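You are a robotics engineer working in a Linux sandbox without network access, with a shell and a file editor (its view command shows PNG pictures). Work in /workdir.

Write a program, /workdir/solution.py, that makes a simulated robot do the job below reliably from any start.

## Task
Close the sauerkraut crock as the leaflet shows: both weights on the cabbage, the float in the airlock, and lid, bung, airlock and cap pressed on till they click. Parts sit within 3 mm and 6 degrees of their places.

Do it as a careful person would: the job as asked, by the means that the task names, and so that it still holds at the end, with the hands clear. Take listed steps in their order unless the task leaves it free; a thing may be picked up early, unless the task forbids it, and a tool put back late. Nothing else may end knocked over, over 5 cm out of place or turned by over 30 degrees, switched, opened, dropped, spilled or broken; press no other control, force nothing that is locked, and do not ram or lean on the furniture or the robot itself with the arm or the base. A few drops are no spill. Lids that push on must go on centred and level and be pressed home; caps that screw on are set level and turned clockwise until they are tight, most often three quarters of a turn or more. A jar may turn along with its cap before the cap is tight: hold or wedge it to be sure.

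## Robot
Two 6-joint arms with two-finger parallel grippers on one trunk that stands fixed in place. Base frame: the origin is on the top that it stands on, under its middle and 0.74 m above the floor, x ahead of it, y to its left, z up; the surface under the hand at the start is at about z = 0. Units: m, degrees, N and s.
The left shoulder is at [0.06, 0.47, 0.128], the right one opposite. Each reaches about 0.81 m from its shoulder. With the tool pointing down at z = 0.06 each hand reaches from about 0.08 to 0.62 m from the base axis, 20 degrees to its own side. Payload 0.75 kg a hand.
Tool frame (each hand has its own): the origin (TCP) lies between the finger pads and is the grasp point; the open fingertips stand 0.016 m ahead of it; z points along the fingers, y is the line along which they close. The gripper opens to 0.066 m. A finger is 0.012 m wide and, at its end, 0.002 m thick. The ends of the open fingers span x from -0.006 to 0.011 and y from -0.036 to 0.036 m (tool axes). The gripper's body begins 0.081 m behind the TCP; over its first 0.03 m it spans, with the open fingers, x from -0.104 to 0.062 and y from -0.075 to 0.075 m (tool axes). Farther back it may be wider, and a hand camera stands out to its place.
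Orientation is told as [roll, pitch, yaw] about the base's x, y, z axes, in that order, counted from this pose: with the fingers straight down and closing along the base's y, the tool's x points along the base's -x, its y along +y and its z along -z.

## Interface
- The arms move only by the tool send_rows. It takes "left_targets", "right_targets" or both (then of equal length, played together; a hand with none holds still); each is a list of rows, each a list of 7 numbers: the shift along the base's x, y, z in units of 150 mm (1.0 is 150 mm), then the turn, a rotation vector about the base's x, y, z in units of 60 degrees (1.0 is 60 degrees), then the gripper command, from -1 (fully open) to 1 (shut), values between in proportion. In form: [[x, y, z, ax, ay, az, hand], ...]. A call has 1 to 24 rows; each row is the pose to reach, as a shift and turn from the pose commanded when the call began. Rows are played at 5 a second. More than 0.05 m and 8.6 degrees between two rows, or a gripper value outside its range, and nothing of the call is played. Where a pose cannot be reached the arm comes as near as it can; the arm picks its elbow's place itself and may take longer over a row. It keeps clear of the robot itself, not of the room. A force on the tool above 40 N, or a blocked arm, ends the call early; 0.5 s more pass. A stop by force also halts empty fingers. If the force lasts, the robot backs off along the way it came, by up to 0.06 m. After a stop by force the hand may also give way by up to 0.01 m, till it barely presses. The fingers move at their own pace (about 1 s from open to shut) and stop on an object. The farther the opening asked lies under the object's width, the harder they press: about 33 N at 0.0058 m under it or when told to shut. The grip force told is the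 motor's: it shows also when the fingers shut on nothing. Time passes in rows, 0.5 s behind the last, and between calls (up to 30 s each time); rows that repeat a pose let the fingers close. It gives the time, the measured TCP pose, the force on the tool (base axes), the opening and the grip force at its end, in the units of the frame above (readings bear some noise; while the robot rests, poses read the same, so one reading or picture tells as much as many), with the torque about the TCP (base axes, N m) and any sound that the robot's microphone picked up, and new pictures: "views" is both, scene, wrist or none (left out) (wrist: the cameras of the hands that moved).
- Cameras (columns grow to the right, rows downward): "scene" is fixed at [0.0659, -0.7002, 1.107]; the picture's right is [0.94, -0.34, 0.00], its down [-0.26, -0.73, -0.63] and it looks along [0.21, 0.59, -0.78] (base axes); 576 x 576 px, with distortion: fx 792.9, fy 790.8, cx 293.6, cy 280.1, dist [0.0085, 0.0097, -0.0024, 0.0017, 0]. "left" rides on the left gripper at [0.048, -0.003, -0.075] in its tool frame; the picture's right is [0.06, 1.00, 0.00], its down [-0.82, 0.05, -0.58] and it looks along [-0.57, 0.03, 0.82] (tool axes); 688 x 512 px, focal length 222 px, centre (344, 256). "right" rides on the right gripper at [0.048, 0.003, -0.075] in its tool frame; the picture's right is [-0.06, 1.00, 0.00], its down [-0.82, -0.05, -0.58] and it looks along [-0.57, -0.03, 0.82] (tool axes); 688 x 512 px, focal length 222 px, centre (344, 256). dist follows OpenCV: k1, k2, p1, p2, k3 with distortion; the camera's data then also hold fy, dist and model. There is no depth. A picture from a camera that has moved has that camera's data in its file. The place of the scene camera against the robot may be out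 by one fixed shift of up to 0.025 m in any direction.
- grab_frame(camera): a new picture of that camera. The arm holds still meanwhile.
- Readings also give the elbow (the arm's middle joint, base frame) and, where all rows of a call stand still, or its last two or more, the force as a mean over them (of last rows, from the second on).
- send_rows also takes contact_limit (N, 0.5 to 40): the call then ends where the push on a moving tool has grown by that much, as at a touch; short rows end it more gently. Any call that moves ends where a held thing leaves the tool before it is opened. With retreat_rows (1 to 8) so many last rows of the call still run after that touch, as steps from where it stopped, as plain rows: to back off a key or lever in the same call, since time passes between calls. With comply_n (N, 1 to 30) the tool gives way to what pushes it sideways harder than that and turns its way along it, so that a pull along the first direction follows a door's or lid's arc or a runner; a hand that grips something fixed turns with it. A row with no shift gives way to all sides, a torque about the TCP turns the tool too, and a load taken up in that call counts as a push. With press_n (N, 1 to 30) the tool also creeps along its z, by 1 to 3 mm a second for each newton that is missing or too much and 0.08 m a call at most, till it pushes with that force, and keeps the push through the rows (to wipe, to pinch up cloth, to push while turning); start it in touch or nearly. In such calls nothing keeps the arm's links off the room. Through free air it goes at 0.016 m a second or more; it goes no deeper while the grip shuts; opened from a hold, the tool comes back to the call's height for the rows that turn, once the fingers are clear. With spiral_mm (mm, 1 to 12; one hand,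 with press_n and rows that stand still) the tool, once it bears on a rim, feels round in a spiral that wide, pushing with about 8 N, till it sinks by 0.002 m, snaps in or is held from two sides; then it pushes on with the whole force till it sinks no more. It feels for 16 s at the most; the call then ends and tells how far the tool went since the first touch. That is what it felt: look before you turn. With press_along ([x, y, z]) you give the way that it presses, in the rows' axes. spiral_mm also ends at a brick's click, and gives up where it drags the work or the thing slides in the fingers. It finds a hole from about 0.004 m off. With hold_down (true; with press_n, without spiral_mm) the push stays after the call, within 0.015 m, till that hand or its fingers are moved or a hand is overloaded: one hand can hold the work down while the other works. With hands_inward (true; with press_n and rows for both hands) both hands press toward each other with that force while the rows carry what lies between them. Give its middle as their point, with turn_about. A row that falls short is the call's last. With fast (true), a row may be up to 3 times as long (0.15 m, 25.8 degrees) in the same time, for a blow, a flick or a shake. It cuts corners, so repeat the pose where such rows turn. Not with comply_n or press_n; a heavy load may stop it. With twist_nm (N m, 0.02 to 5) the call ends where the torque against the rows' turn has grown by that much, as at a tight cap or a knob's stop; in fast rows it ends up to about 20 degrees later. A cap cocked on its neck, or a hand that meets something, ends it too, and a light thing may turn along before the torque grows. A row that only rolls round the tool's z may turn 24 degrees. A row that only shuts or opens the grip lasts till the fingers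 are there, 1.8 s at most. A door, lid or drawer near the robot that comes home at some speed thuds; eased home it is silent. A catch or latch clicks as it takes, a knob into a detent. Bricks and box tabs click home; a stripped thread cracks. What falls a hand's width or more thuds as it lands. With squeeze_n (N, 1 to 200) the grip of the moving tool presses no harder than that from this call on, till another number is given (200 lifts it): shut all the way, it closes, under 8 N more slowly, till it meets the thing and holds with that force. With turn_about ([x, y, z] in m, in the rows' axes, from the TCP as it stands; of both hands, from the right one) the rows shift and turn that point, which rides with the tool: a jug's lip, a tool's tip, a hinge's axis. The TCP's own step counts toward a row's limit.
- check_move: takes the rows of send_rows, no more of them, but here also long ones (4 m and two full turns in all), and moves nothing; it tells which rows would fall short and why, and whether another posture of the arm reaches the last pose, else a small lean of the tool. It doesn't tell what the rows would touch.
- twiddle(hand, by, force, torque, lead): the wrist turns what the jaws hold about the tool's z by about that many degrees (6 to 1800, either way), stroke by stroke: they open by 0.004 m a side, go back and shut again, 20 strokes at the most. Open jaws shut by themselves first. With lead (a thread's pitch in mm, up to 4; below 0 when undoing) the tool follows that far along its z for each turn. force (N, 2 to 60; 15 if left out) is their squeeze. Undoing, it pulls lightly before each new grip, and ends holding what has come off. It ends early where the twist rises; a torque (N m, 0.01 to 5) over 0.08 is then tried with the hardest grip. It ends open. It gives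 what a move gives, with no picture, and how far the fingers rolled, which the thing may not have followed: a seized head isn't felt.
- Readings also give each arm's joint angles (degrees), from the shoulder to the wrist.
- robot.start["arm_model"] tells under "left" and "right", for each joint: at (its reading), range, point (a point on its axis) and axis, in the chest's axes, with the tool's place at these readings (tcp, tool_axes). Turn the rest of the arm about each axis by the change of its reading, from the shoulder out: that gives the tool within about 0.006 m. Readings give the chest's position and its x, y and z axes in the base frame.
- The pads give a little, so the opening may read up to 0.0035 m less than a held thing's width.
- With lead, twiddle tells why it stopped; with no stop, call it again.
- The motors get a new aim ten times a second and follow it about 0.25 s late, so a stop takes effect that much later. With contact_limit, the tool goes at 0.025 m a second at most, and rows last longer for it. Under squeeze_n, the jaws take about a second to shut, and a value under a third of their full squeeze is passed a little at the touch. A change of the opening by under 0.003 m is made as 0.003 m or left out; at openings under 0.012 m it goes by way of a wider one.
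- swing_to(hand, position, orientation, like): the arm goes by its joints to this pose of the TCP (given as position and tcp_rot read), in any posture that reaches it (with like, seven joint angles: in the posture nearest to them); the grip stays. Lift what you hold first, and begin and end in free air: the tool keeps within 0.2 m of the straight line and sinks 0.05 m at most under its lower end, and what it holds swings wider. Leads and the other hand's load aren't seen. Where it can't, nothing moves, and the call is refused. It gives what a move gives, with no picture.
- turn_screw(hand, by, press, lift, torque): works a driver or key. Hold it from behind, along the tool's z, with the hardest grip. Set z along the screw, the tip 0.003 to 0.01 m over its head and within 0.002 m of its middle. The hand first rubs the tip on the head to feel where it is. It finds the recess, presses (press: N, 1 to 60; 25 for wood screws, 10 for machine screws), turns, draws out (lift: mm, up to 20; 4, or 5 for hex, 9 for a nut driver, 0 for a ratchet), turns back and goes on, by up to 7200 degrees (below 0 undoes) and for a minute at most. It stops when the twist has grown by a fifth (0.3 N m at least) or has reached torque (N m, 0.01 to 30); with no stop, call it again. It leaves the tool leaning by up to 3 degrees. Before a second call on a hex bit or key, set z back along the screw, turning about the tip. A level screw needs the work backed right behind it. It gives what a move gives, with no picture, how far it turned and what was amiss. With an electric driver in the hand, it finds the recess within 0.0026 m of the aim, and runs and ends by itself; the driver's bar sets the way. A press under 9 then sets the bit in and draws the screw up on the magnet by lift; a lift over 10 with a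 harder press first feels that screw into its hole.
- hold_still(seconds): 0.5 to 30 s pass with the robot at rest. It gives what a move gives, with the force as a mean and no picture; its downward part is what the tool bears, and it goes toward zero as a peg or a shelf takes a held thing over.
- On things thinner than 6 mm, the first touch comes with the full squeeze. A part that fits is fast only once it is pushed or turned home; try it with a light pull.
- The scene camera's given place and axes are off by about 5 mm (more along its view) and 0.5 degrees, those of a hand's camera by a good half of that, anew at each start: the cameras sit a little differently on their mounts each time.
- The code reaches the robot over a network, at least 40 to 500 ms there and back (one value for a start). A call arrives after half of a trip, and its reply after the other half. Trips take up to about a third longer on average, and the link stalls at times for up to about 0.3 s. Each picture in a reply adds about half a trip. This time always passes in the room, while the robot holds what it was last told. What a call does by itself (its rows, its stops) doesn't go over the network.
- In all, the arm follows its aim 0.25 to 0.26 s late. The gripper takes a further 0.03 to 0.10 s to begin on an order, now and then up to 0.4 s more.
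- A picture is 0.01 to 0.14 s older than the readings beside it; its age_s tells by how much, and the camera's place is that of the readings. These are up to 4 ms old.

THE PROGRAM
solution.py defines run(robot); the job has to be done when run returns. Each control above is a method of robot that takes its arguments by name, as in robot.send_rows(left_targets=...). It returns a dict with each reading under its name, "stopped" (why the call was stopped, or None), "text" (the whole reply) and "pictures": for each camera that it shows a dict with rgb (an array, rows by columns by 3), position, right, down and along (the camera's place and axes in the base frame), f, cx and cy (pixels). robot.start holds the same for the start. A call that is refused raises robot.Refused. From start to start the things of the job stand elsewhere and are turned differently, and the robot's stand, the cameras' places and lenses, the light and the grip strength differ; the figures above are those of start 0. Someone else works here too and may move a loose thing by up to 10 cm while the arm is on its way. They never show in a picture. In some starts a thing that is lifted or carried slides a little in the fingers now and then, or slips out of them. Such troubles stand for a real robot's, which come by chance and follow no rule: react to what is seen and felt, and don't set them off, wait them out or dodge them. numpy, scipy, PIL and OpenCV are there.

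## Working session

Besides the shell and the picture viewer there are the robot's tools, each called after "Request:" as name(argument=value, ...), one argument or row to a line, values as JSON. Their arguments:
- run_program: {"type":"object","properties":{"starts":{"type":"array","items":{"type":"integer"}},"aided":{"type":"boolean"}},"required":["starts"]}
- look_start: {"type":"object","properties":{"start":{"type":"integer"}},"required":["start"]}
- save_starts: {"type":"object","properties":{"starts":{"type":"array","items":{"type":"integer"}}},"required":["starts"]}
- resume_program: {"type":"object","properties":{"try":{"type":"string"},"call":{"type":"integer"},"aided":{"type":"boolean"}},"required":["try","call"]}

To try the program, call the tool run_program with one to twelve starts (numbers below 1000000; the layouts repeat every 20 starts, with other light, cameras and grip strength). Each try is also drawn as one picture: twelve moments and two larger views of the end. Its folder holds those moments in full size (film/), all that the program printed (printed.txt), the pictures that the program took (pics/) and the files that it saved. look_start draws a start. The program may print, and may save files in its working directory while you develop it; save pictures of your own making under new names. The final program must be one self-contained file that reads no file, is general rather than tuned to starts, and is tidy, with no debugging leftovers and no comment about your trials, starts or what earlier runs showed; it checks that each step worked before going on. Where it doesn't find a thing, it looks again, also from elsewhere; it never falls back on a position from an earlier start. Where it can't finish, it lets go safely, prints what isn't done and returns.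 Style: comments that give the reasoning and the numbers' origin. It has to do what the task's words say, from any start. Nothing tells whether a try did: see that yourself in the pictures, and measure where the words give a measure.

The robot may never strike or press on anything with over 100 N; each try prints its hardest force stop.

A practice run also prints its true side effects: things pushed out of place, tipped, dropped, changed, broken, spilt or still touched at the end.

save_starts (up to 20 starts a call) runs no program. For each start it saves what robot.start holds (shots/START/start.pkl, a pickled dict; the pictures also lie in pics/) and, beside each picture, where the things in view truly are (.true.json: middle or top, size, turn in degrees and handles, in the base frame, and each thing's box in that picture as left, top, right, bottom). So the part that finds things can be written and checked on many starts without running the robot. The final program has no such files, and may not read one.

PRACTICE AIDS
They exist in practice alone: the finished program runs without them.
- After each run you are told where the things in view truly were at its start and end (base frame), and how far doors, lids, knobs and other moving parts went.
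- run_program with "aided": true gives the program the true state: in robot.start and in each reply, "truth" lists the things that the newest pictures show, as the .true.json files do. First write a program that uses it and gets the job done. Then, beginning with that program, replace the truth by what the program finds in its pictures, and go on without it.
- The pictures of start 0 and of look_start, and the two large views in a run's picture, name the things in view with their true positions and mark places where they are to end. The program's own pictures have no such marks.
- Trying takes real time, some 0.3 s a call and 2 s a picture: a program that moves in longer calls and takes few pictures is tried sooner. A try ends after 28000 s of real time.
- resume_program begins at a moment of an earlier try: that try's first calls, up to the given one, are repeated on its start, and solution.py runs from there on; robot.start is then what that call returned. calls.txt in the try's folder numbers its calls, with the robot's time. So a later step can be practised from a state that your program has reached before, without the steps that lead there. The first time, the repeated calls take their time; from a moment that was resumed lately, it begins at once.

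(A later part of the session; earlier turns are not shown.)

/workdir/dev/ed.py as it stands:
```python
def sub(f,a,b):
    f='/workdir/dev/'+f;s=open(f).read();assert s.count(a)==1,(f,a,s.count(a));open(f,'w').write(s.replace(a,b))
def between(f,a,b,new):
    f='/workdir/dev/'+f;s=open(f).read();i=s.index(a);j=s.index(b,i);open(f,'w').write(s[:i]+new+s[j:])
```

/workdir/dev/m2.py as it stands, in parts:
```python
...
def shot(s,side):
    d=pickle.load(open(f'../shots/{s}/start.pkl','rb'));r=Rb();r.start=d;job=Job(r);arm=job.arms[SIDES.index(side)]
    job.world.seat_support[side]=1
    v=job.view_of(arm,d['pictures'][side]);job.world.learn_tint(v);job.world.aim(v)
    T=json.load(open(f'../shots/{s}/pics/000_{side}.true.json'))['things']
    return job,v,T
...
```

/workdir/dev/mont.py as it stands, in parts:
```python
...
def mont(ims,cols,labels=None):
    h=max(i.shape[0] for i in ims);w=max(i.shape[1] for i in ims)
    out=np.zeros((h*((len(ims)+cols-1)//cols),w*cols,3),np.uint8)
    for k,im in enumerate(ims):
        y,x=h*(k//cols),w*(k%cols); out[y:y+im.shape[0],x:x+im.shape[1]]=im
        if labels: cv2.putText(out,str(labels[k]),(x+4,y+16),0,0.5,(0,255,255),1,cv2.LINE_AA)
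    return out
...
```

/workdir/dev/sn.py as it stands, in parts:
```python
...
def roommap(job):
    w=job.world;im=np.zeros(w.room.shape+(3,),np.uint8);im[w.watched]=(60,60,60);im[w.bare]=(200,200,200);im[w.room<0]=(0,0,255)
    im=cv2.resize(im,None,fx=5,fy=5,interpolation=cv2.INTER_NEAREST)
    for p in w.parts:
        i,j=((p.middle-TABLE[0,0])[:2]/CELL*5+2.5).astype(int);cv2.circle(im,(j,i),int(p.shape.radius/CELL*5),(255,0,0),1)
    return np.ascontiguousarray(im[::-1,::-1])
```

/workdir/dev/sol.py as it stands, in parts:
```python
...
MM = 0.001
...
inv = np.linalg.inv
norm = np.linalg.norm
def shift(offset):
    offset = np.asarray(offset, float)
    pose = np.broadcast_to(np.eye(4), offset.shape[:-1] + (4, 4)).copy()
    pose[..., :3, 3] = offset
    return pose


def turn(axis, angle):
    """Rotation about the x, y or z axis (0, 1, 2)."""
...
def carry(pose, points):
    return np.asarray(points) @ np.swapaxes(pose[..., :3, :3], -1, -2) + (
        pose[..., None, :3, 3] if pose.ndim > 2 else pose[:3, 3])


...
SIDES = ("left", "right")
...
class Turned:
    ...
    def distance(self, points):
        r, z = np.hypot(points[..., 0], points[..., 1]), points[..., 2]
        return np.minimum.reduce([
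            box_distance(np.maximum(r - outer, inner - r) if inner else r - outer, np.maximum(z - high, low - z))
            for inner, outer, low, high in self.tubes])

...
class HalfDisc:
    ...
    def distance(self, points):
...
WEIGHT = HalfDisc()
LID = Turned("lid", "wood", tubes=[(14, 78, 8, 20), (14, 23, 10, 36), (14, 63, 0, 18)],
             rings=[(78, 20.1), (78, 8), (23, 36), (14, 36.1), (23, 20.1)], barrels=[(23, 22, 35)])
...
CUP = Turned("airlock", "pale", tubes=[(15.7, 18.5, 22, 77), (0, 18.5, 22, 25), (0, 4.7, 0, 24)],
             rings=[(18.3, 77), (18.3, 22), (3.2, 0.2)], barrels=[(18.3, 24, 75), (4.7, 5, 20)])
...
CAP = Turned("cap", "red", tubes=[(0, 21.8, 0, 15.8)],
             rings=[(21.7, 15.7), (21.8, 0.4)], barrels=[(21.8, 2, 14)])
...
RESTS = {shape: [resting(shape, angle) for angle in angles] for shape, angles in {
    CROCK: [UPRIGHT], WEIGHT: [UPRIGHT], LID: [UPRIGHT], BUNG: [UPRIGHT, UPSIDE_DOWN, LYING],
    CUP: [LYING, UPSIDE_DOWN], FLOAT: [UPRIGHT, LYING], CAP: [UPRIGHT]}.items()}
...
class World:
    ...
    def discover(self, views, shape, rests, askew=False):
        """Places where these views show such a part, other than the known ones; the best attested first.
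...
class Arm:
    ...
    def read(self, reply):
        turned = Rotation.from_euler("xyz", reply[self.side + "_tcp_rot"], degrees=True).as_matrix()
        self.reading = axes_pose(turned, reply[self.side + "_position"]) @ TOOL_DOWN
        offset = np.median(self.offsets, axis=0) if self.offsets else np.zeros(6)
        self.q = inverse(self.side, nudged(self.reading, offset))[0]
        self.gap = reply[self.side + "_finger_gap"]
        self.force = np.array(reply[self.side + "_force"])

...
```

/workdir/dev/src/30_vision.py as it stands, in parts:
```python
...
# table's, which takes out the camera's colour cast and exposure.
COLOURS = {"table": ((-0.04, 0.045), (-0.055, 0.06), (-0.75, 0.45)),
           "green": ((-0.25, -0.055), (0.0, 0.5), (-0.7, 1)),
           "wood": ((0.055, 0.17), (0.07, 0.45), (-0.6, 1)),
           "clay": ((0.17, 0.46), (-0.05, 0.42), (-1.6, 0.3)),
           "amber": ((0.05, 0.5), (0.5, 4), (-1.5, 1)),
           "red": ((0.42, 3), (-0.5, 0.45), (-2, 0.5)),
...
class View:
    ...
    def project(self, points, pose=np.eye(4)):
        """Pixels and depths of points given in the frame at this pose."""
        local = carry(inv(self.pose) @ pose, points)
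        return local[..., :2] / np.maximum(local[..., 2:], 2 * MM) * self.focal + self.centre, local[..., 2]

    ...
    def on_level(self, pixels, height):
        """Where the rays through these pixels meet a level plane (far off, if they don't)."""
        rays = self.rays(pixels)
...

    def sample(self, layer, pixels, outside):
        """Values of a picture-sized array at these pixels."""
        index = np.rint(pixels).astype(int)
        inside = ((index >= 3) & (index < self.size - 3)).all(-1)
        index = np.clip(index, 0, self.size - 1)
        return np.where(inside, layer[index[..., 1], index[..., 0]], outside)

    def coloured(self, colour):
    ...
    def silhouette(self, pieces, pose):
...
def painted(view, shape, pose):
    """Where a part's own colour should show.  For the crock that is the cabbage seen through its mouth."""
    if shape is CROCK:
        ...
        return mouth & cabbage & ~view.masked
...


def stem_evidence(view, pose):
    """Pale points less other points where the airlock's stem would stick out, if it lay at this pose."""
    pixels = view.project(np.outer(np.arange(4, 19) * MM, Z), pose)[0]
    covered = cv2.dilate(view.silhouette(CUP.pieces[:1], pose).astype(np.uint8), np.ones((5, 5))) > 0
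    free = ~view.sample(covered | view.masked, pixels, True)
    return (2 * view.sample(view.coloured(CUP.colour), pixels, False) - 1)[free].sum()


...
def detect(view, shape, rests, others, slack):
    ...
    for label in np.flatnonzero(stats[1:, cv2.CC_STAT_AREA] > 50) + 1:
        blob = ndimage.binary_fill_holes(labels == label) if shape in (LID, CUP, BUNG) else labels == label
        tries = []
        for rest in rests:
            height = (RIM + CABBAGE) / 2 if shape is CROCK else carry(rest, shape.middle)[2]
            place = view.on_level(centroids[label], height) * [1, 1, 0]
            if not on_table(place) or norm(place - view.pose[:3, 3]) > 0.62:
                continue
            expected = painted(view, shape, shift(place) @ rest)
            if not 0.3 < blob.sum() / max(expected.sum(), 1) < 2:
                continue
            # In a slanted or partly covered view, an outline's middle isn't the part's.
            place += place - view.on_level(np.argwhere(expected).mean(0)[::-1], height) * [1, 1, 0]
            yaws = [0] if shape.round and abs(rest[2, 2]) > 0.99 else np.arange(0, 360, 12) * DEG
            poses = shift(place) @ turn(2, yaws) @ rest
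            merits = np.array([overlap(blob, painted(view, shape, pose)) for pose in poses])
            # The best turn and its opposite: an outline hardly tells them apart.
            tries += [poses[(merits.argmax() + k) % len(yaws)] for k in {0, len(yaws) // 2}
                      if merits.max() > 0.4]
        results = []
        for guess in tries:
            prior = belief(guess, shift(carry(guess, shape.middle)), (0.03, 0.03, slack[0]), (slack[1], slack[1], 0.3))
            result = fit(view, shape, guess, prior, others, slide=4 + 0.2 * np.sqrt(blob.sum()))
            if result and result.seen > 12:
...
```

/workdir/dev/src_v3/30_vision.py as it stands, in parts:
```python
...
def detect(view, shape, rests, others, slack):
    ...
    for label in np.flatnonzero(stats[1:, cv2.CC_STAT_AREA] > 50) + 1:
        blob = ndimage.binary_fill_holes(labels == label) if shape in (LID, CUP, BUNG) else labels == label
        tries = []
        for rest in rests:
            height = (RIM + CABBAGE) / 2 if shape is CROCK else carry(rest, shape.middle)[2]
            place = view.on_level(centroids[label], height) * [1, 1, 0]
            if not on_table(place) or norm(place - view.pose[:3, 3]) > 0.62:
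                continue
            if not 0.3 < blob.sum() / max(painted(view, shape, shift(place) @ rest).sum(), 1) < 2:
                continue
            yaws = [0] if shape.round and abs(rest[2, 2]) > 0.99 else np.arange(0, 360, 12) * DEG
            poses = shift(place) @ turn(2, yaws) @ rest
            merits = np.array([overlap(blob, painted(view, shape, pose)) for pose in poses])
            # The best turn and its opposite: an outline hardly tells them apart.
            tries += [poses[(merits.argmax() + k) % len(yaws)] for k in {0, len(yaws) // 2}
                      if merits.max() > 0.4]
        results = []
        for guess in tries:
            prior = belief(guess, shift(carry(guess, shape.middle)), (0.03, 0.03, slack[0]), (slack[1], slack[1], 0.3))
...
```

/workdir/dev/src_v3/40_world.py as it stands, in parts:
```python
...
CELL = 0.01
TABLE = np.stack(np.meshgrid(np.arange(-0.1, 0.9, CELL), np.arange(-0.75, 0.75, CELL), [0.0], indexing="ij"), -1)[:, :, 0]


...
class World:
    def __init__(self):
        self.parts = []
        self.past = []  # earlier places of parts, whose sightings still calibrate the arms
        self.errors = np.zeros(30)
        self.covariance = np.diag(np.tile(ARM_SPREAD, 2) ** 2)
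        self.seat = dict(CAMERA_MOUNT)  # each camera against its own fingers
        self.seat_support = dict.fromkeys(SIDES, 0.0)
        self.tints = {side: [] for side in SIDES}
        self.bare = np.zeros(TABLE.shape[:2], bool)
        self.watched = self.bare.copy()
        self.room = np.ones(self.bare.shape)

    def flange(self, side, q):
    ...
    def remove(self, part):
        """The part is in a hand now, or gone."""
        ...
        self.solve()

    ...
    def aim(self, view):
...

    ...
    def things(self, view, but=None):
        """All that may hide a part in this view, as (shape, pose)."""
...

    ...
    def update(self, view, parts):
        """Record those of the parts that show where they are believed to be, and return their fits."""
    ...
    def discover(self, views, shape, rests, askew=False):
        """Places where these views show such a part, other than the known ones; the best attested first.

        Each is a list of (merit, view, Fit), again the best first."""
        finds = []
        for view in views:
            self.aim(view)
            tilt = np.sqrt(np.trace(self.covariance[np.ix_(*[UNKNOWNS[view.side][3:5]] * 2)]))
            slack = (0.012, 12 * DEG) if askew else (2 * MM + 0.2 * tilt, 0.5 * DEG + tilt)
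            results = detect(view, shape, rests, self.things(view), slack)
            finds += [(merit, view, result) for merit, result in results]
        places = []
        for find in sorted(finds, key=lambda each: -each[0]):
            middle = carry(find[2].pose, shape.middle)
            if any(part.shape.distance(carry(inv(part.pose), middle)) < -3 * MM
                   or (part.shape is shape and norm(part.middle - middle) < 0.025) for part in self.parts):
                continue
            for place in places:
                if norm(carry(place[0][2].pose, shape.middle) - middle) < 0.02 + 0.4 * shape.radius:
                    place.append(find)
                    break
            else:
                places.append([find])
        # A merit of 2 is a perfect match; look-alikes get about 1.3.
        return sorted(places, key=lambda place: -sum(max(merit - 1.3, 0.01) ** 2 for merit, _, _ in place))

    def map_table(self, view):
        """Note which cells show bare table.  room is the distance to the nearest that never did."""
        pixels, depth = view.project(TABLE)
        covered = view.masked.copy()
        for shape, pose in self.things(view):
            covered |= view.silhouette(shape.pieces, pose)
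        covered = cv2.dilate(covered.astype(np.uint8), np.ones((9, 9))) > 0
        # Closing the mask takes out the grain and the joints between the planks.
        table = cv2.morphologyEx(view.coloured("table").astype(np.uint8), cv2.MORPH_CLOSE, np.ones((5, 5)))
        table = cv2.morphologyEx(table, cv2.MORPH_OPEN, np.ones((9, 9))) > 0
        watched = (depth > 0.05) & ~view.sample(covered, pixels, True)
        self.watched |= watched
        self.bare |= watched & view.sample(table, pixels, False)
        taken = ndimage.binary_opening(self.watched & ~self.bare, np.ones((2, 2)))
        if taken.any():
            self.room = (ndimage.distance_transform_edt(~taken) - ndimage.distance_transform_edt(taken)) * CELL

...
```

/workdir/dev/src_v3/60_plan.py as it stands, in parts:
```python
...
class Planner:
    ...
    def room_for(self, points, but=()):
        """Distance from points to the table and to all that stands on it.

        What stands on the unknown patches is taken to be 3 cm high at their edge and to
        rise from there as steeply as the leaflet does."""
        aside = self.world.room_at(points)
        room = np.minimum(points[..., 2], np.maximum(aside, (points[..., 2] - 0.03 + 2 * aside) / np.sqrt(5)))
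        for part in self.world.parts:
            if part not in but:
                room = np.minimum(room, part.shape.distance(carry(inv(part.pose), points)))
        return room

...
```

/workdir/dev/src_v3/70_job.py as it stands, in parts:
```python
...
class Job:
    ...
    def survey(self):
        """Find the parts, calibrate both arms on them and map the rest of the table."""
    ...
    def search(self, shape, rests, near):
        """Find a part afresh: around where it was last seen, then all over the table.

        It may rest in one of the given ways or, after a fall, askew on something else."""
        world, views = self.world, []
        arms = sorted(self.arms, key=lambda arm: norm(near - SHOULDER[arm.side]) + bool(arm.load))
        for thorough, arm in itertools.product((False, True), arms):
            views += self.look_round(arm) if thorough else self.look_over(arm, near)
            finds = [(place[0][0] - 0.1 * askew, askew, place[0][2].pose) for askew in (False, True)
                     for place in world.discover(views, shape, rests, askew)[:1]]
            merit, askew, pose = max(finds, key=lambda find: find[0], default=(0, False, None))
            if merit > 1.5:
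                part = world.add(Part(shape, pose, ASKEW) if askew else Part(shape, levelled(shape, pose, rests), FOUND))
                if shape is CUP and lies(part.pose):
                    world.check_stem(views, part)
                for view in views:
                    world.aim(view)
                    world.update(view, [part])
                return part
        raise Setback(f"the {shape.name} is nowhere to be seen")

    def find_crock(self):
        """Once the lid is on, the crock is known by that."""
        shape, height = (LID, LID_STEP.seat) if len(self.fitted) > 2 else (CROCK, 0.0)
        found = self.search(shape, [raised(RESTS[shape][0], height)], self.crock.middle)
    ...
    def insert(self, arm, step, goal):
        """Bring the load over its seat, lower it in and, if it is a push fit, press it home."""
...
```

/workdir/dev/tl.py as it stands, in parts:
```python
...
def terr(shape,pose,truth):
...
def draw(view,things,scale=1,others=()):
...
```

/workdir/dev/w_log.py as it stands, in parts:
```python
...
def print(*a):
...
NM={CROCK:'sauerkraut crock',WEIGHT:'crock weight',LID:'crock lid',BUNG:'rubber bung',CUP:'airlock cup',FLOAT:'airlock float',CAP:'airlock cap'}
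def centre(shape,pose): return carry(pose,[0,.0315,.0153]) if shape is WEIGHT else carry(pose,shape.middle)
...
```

View /workdir/tmp/m2.png

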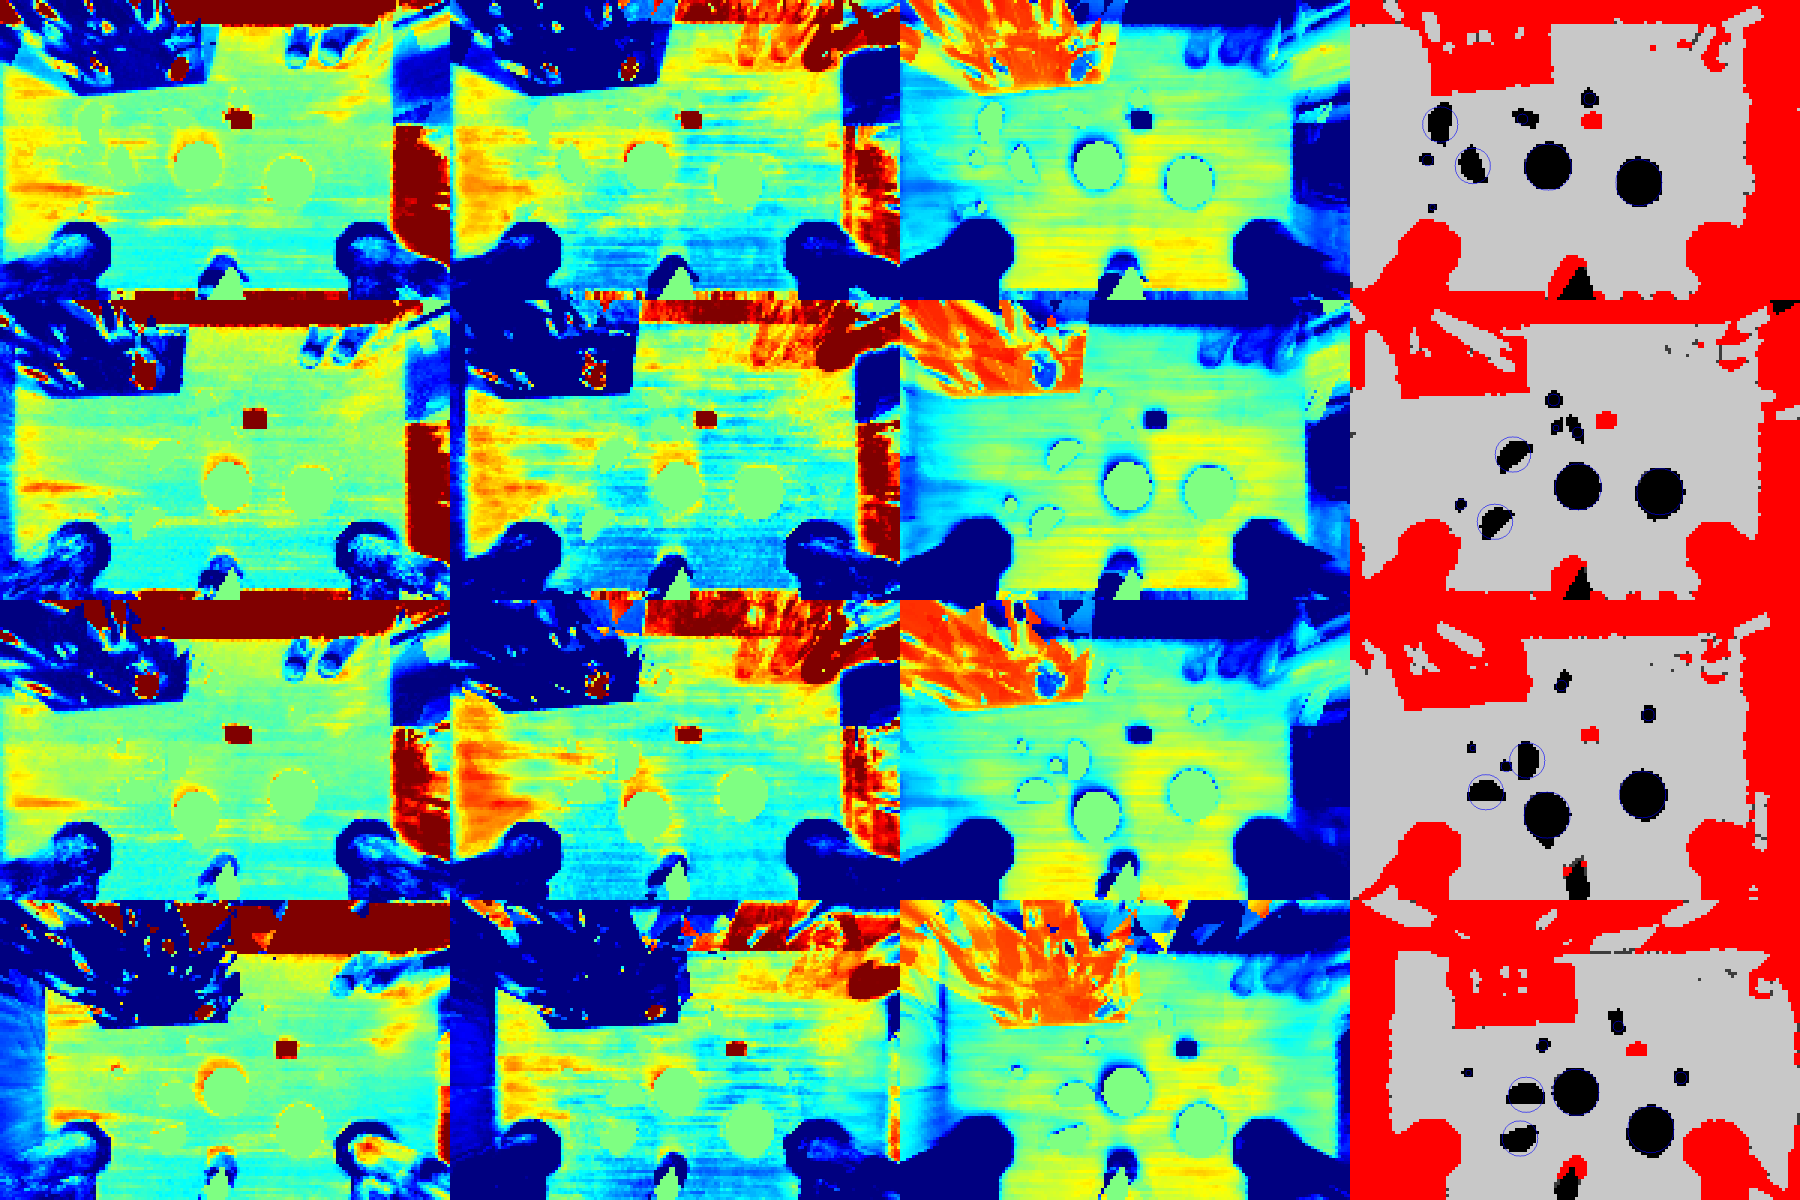

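```bash
cd /workdir/dev; cat > /tmp/e.py <<'E'
import sys;sys.path.insert(0,'/workdir/dev')
from ed import *
f='src/30_vision.py'
sub(f,'''            expected = painted(view, shape, shift(place) @ rest)
            if not 0.3 < blob.sum() / max(expected.sum(), 1) < 2:
                continue
            # In a slanted or partly covered view, an outline's middle isn't the part's.
            place += place - view.on_level(np.argwhere(expected).mean(0)[::-1], height) * [1, 1, 0]
''','''            if not 0.3 < blob.sum() / max(painted(view, shape, shift(place) @ rest).sum(), 1) < 2:
                continue
''')
sub(f,'''            poses = shift(place) @ turn(2, yaws) @ rest
''','''            poses = [centred(view, shape, pose, centroids[label], height)
                     for pose in shift(place) @ turn(2, yaws) @ rest]
''')
sub(f,'''def stem_evidence(''','''def centred(view, shape, pose, pixel, height):
    """The pose slid sideways until the middle of what shows of it, at about this height, is at the pixel."""
    moments = cv2.moments(painted(view, shape, pose).astype(np.uint8))
    if not moments["m00"]:
        return pose
    middle = np.array([moments["m10"], moments["m01"]]) / moments["m00"]
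    return shift((view.on_level(pixel, height) - view.on_level(middle, height)) * [1, 1, 0]) @ pose


def stem_evidence(''')
sub(f,'''        return np.where(inside, layer[index[..., 1], index[..., 0]], outside)
''','''        values = layer[index[..., 1], index[..., 0]]
        values[~inside] = outside
        return values
''')
sub(f,'''COLOURS = {"table": ((-0.04, 0.045), (-0.055, 0.06), (-0.75, 0.45)),''','''COLOURS = {"table": ((-0.045, 0.055), (-0.075, 0.08), (-0.75, 0.45)),''')
f='src/40_world.py'
sub(f,'''TABLE = np.stack(np.meshgrid(np.arange(-0.1, 0.9, CELL), np.arange(-0.75, 0.75, CELL), [0.0], indexing="ij"), -1)[:, :, 0]
''','''TABLE = np.moveaxis(np.mgrid[-0.1:0.9:CELL, -0.75:0.75:CELL, 0:1], 0, -1)[:, :, 0]
LEVELS = np.arange(CELL / 2, 0.4, CELL)
''')
sub(f,'''        self.bare = np.zeros(TABLE.shape[:2], bool)
        self.watched = self.bare.copy()
        self.room = np.ones(self.bare.shape)
''','''        self.cell_shades = []  # for each picture that went into the map
        self.bare = np.zeros(TABLE.shape[:2], bool)
        self.room = np.ones(self.bare.shape + LEVELS.shape)
''')
sub(f,'''            if any(part.shape.distance(carry(inv(part.pose), middle)) < -3 * MM
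''','''            if self.room_at(middle * [1, 1, 0]) < -shape.radius - CELL:
                continue  # a picture on the leaflet, say
            if any(part.shape.distance(carry(inv(part.pose), middle)) < -3 * MM
''')
s=open('/workdir/dev/'+f).read();i=s.index('    def map_table(');s=s[:i]+'''    def map_table(self, views):
        """Work out the room over the table, from the colour that each cell has in most pictures."""
        for view in views:
            self.aim(view)
            pixels, depth = view.project(TABLE)
            covered = view.masked.copy()
            for shape, pose in self.things(view):
                covered |= view.silhouette(shape.pieces, pose)
            covered = cv2.dilate(covered.astype(np.uint8), np.ones((9, 9))) > 0
            self.cell_shades.append(view.sample(cv2.blur(view.shades, (3, 3)), pixels, 0) - view.tint)
            self.cell_shades[-1][(depth < 0.05) | view.sample(covered, pixels, True)] = np.nan
        shades = np.ma.median(np.ma.masked_invalid(self.cell_shades), axis=0).filled(np.nan)
        low, high = np.array(COLOURS["table"]).T
        # Clear glass makes the table behind it a little greener and darker.
        glass = ndimage.binary_opening((shades @ [-1, 1, 0] > 0.045) & (shades[..., 2] < -0.2), np.ones((3, 3)))
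        self.bare = ((shades > low) & (shades < high)).all(-1) & ~glass
        taken = ndimage.binary_opening(np.isfinite(shades[..., 0]) & ~self.bare, np.ones((2, 2)))
        patches = ndimage.label(taken)[0]
        # A tall thing hides much table behind it, so a small patch is a low thing (3 cm), or a part that
        # was found later.  A large one rises from there as steeply as the leaflet, and a jar is 17 cm high.
        large = taken & (np.bincount(patches.ravel())[patches] > 100)
        for part in self.parts:
            taken &= large | (norm((TABLE - part.middle)[..., :2], axis=-1) > part.shape.radius + 0.04 * part.late)
        heights = np.maximum(0.03 * taken + 2 * CELL * ndimage.distance_transform_edt(large), 0.17 * glass)
        solid = LEVELS < heights[..., None]
        if solid.any():
            outside, inside = (ndimage.distance_transform_edt(each) - 0.5 for each in (~solid, solid))
            self.room = np.where(solid, -inside, outside) * CELL

    def room_at(self, points):
        """How far points are from the things that are no parts of the job."""
        index = np.moveaxis((points - TABLE[0, 0] - Z * LEVELS[0]) / CELL, -1, 0)
        return ndimage.map_coordinates(self.room, index.reshape(3, -1), order=1, mode="nearest").reshape(index.shape[1:])
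'''
s=s.replace('''        for part in self.parts:
            taken &= large | (norm((TABLE - part.middle)[..., :2], axis=-1) > part.shape.radius + 0.04 * part.late)
''','''        for part in self.parts:
            under = patches[norm(TABLE - part.middle * [1, 1, 0], axis=-1) < CELL]
            taken &= large | ~np.isin(patches, under)
''')
open('/workdir/dev/'+f,'w').write(s)
f='src/60_plan.py'
between(f,'''        """Distance from points to the table and to all''','''        for part in self.world.parts:
            if part not in but''','''        """Distance from points to the table and to all that stands on it."""
        room = np.minimum(points[..., 2], self.world.room_at(points))
''')
f='src/70_job.py'
sub(f,'''        for view in views:
            world.aim(view)
            world.map_table(view)
''','''        world.map_table(views)
''')
sub(f,'''                    world.update(view, [part])
                return part
''','''                    world.update(view, [part])
                # A look-alike or a picture of the part doesn't stay in place from one view to the next.
                if len(part.sightings) > 1:
                    world.map_table(views)
                    return part
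                world.remove(part)
''')
sub('sn.py','''im=np.zeros(w.room.shape+(3,),np.uint8);im[w.watched]=(60,60,60);im[w.bare]=(200,200,200);im[w.room<0]=(0,0,255)''','''im=np.zeros(w.bare.shape+(3,),np.uint8);im[w.bare]=(200,200,200);H=(w.room<0).sum(2);im[H>0]=np.stack([0*H,np.clip(H*12,0,255),0*H+255],-1)[H>0]''')
E
python3 /tmp/e.py; ./build.sh; time python3 m2.py; cat > m4.py <<'E'
from sv import *
from sn import roommap
ims=[];R=['019_start0','019_start1','018_start2','019_start3','018_start4','019_start5','019_start6','019_start7']
for run in R:
    t=time.time();job=survey(run);im=roommap(job)
    for tt in job.truth:
        if 'jar' in tt['name']:
            i,j=((tt['centre']-TABLE[0,0])[:2]/CELL*5+2.5).astype(int);cv2.circle(im,(im.shape[1]-1-j,im.shape[0]-1-i),int(tt['size'][0]/2/CELL*5),(0,160,0),2)
    ims.append(cv2.resize(im,None,fx=.6,fy=.6,interpolation=cv2.INTER_AREA))
    print(run,round(time.time()-t),[(p.shape.name,len(p.sightings),round(norm(terr(p.shape,p.pose,job.truth)))) for p in job.world.parts])
cv2.imwrite('/workdir/tmp/m2.png',mont(ims,4,R))
E
python3 m4.py
```

```text
crock {'n': 18, 'ok': 14, 'false': 0, 'false>1.5': 0}
weight {'n': 99, 'ok': 93, 'false': 21, 'false>1.5': 7}
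lid {'n': 47, 'ok': 47, 'false': 7, 'false>1.5': 2}
bung {'n': 59, 'ok': 59, 'false': 1, 'false>1.5': 0}
airlock {'n': 59, 'ok': 57, 'false': 14, 'false>1.5': 7}
float {'n': 58, 'ok': 56, 'false': 0, 'false>1.5': 0}
cap {'n': 59, 'ok': 56, 'false': 6, 'false>1.5': 6}
17
019_start0 13 [('crock', 13, 3), ('lid', 12, 3), ('weight', 8, 1), ('weight', 7, 1), ('cap', 5, 2), ('bung', 8, 1), ('float', 5, 1), ('airlock', 6, 1)]
019_start1 16 [('crock', 13, 2), ('lid', 10, 3), ('weight', 11, 3), ('weight', 7, 3), ('cap', 7, 3), ('bung', 8, 3), ('float', 4, 3), ('airlock', 8, 3)]
real	1m26.234s
user	1m21.978s
sys	0m1.606s
Traceback (most recent call last):
  File "/workdir/dev/m4.py", line 5, in <module>
    t=time.time();job=survey(run);im=roommap(job)
                      ~~~~~~^^^^^
  File "/workdir/dev/sv.py", line 6, in survey
    L=L or eng.loadlog(run);r=Stub();r.start=L[0][2];job=Job(r);pics=[(i,l[2]) for i,l in enumerate(L) if l[0]=='grab_frame']
           ~~~~~~~~~~~^^^^^
  File "/workdir/dev/eng.py", line 15, in loadlog
    L=pickle.load(open(glob.glob(f'/workdir/runs/{run}*/log.pkl')[0],'rb'))
                       ~~~~~~~~~~~~~~~~~~~~~~~~~~~~~~~~~~~~~~~~~~^^^
IndexError: list index out of range
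```

View /workdir/tmp/m2.png

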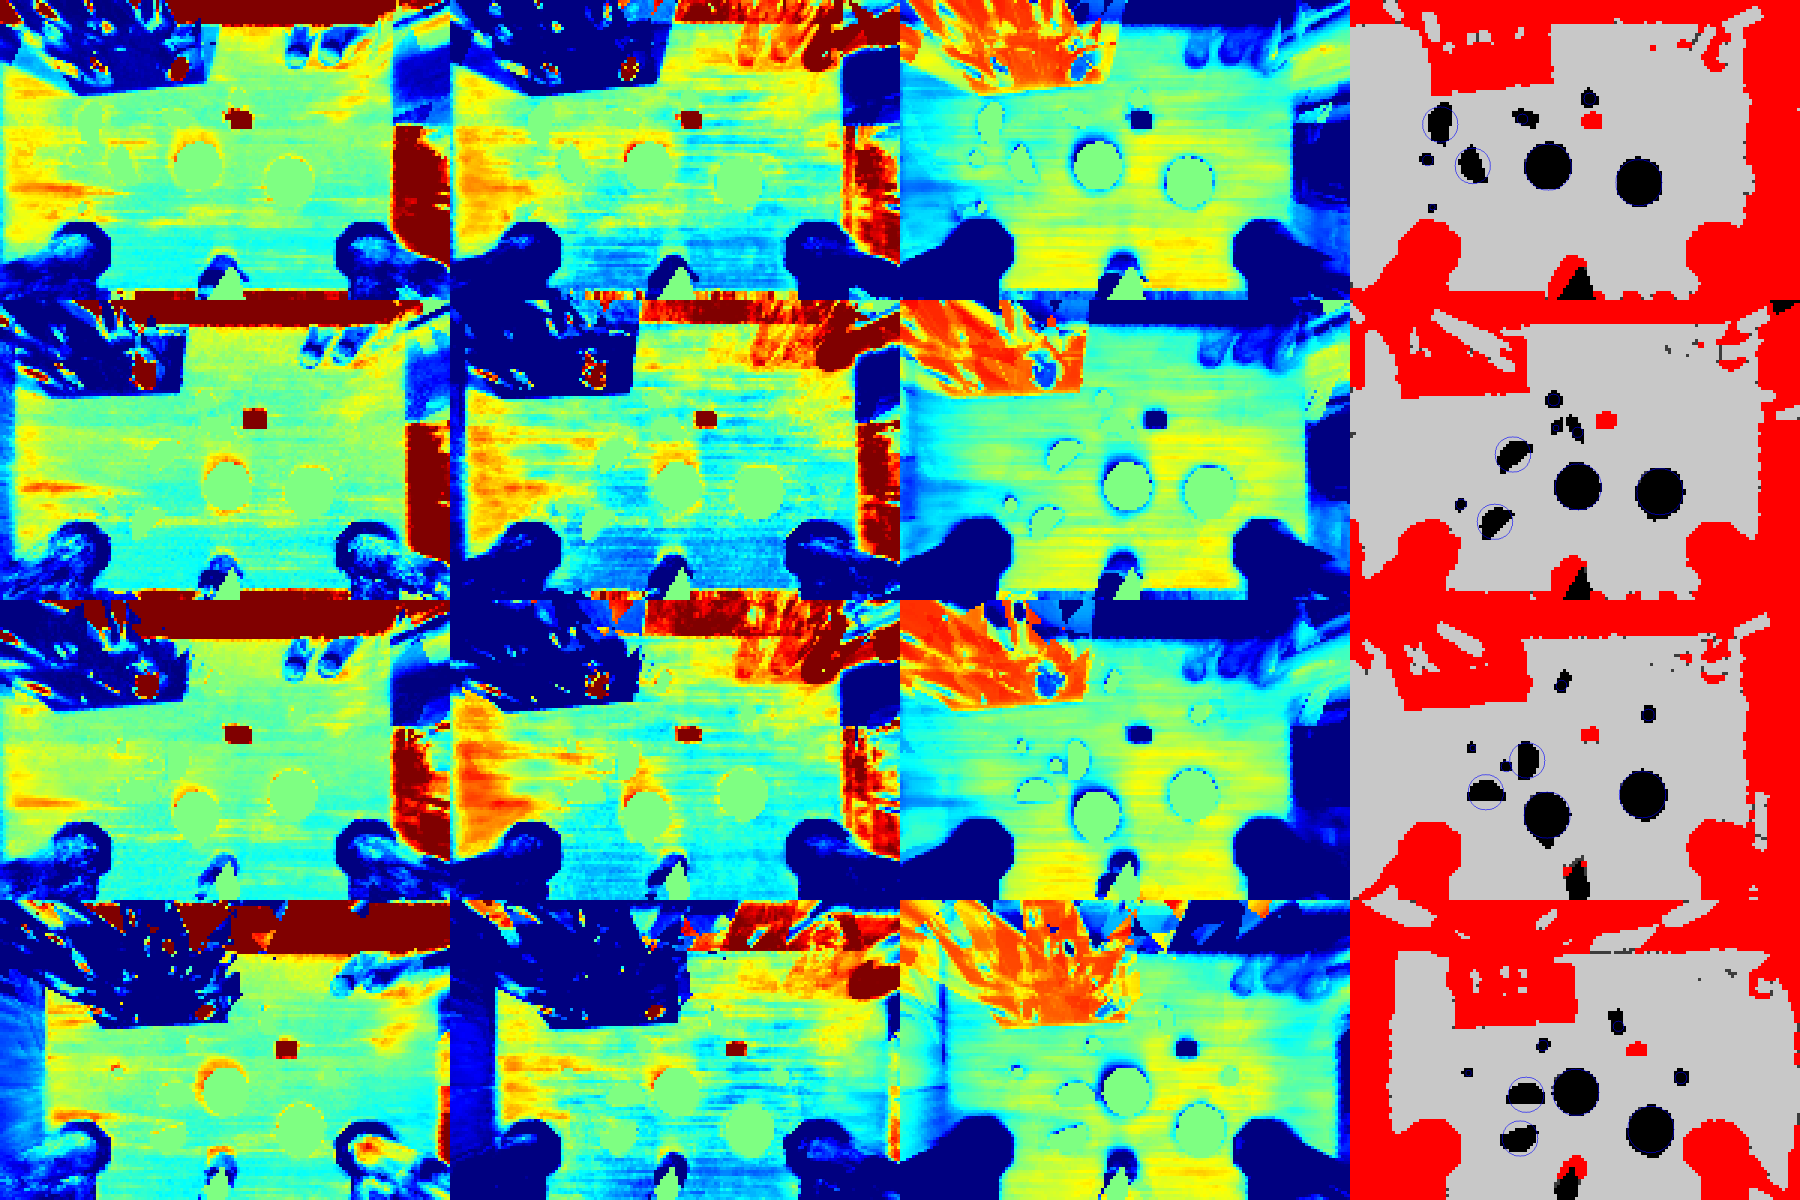

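```bash
cd /workdir/dev; sed -i 's/018_start2/016_start2/;s/018_start4/016_start4/' m4.py; python3 m4.py & cat > m5.py <<'E'
from m2 import *
ims=[];ids=[]
for s in range(200,280):
    for side in SIDES:
        job,v,T=shot(s,side)
        for sh in (WEIGHT,LID,CUP,CAP):
            ts=[t for t in T if t['name']==NM[sh] and 'box' in t]
            for pl in job.world.discover([v],sh,RESTS[sh][:1]):
                p=pl[0][2].pose;px=v.project(centre(sh,p))[0]
                if pl[0][0]>1.45 and not any(t['box'][0]-3<px[0]<t['box'][2]+3 and t['box'][1]-3<px[1]<t['box'][3]+3 for t in ts):
                    im=draw(v,[(sh,p)],2)[::-1,::-1];ims.append(cv2.getRectSubPix(np.ascontiguousarray(im),(170,170),tuple(map(float,px*2)))[::-1,::-1]);ids.append(f'{s}{side[0]} {sh.name[:3]} {pl[0][0]:.2f}')
cv2.imwrite('/workdir/tmp/m.png',mont(ims,9,ids))
E
python3 m5.py; wait
```

```text
019_start0 16 [('crock', 13, 3), ('lid', 12, 3), ('weight', 8, 1), ('weight', 7, 1), ('cap', 5, 2), ('bung', 8, 1), ('float', 5, 1), ('airlock', 6, 1)]
019_start1 17 [('crock', 13, 2), ('lid', 10, 3), ('weight', 11, 3), ('weight', 7, 3), ('cap', 7, 3), ('bung', 8, 3), ('float', 4, 3), ('airlock', 8, 3)]
016_start2 22 [('crock', 13, 5), ('lid', 13, 4), ('weight', 11, 4), ('weight', 10, 4), ('cap', 7, 3), ('bung', 11, 4), ('float', 9, 4), ('airlock', 9, 4)]
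019_start3 19 [('crock', 12, 1), ('lid', 13, 4), ('weight', 13, 4), ('weight', 12, 2), ('cap', 10, 5), ('bung', 13, 3), ('float', 8, 3), ('airlock', 9, 4)]
016_start4 19 [('crock', 13, 2), ('lid', 12, 2), ('weight', 9, 3), ('weight', 8, 3), ('cap', 6, 4), ('bung', 9, 1), ('float', 10, 3), ('airlock', 10, 4)]
019_start5 18 [('crock', 13, 3), ('lid', 6, 3), ('weight', 13, 2), ('weight', 7, 2), ('cap', 12, 4), ('bung', 10, 2), ('float', 11, 3), ('airlock', 11, 2)]
019_start6 18 [('crock', 10, 2), ('lid', 10, 6), ('weight', 10, 3), ('weight', 10, 5), ('cap', 6, 6), ('bung', 9, 5), ('float', 7, 4), ('airlock', 9, 4)]
019_start7 21 [('crock', 12, 3), ('lid', 11, 3), ('weight', 8, 4), ('weight', 4, 3), ('cap', 10, 2), ('bung', 9, 4), ('float', 11, 5), ('airlock', 8, 5)]
```

View /workdir/tmp/m2.png

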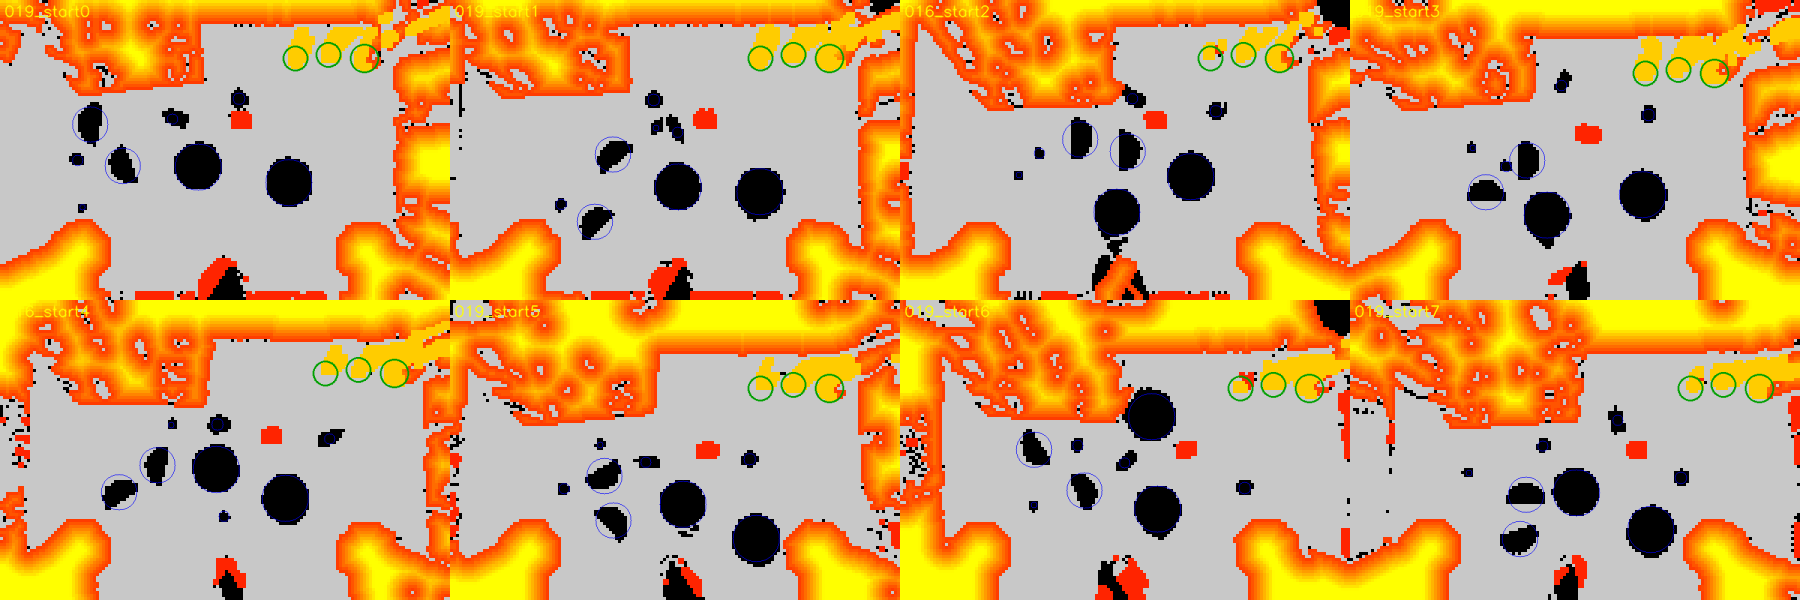

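View /workdir/tmp/m.png

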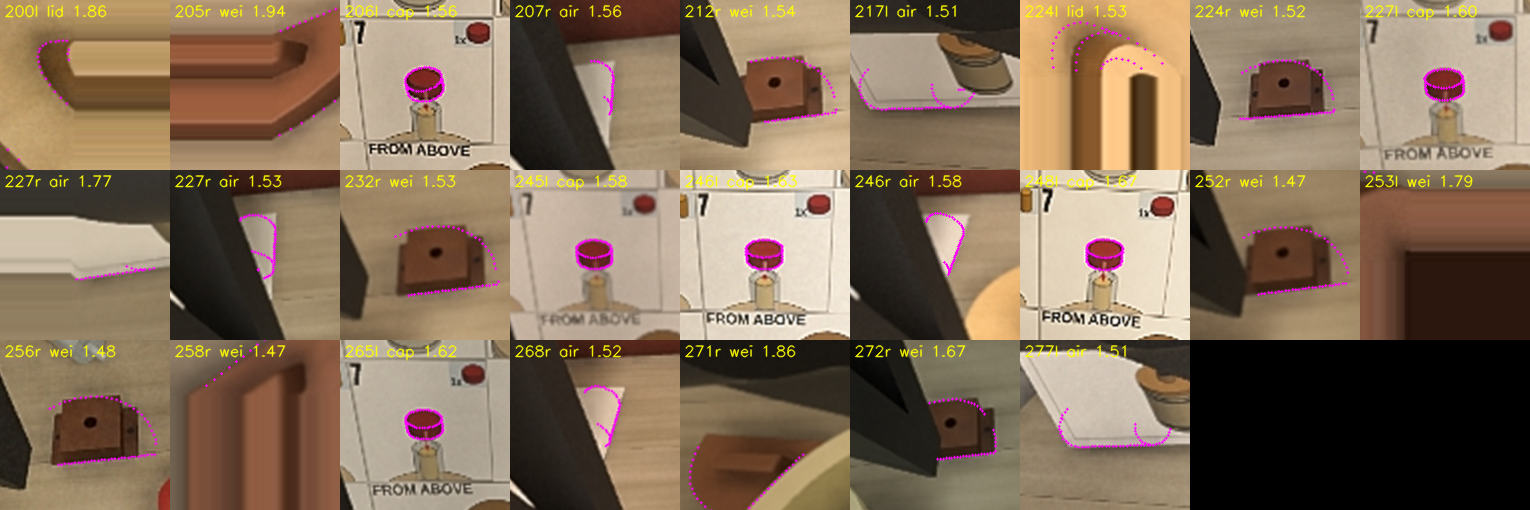

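```bash
cd /workdir/dev; cat > /tmp/e.py <<'E'
import sys;sys.path.insert(0,'/workdir/dev')
from ed import *
f='src/40_world.py'
between(f,'''        shades = np.ma.median(''','''        patches = ndimage''','''        shades = np.ma.masked_invalid(self.cell_shades)
        low, high = np.array(COLOURS["table"]).T
        share = ((shades > low) & (shades < high)).all(-1).mean(0).filled(np.nan)
        # Clear glass makes the table behind it a little greener and darker.
        red, green, light = np.moveaxis(np.ma.median(shades, axis=0).filled(0), -1, 0)
        glass = ndimage.binary_opening((green - red > 0.045) & (light < -0.2), np.ones((3, 3)))
        self.bare = (share > 0.3) & ~glass
        taken = ndimage.binary_opening((share <= 0.3) | glass, np.ones((2, 2)))
''')
sub(f,'''        large = taken & (np.bincount(patches.ravel())[patches] > 100)
''','''        large = taken & (np.bincount(patches.ravel())[patches] > 100)
        large = ndimage.minimum_filter(ndimage.maximum_filter(large, 5), 5)
''')
sub(f,'''0.03 * taken + 2 * CELL''','''0.03 * (taken | large) + 2 * CELL''')
sub(f,'''from the colour that each cell has in most pictures."""''','''from how often each of its cells shows the table's colour."""''')
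f='src/70_job.py'
sub(f,'''            if merit > 1.5:
''','''            # A doubtful match will do only when the whole table has shown nothing better.
            if merit > (1.5 if thorough and arm is arms[1] else 1.7):
''')
E
python3 /tmp/e.py; ./build.sh; python3 m4.py >/dev/null
```

```text
(no output)
```

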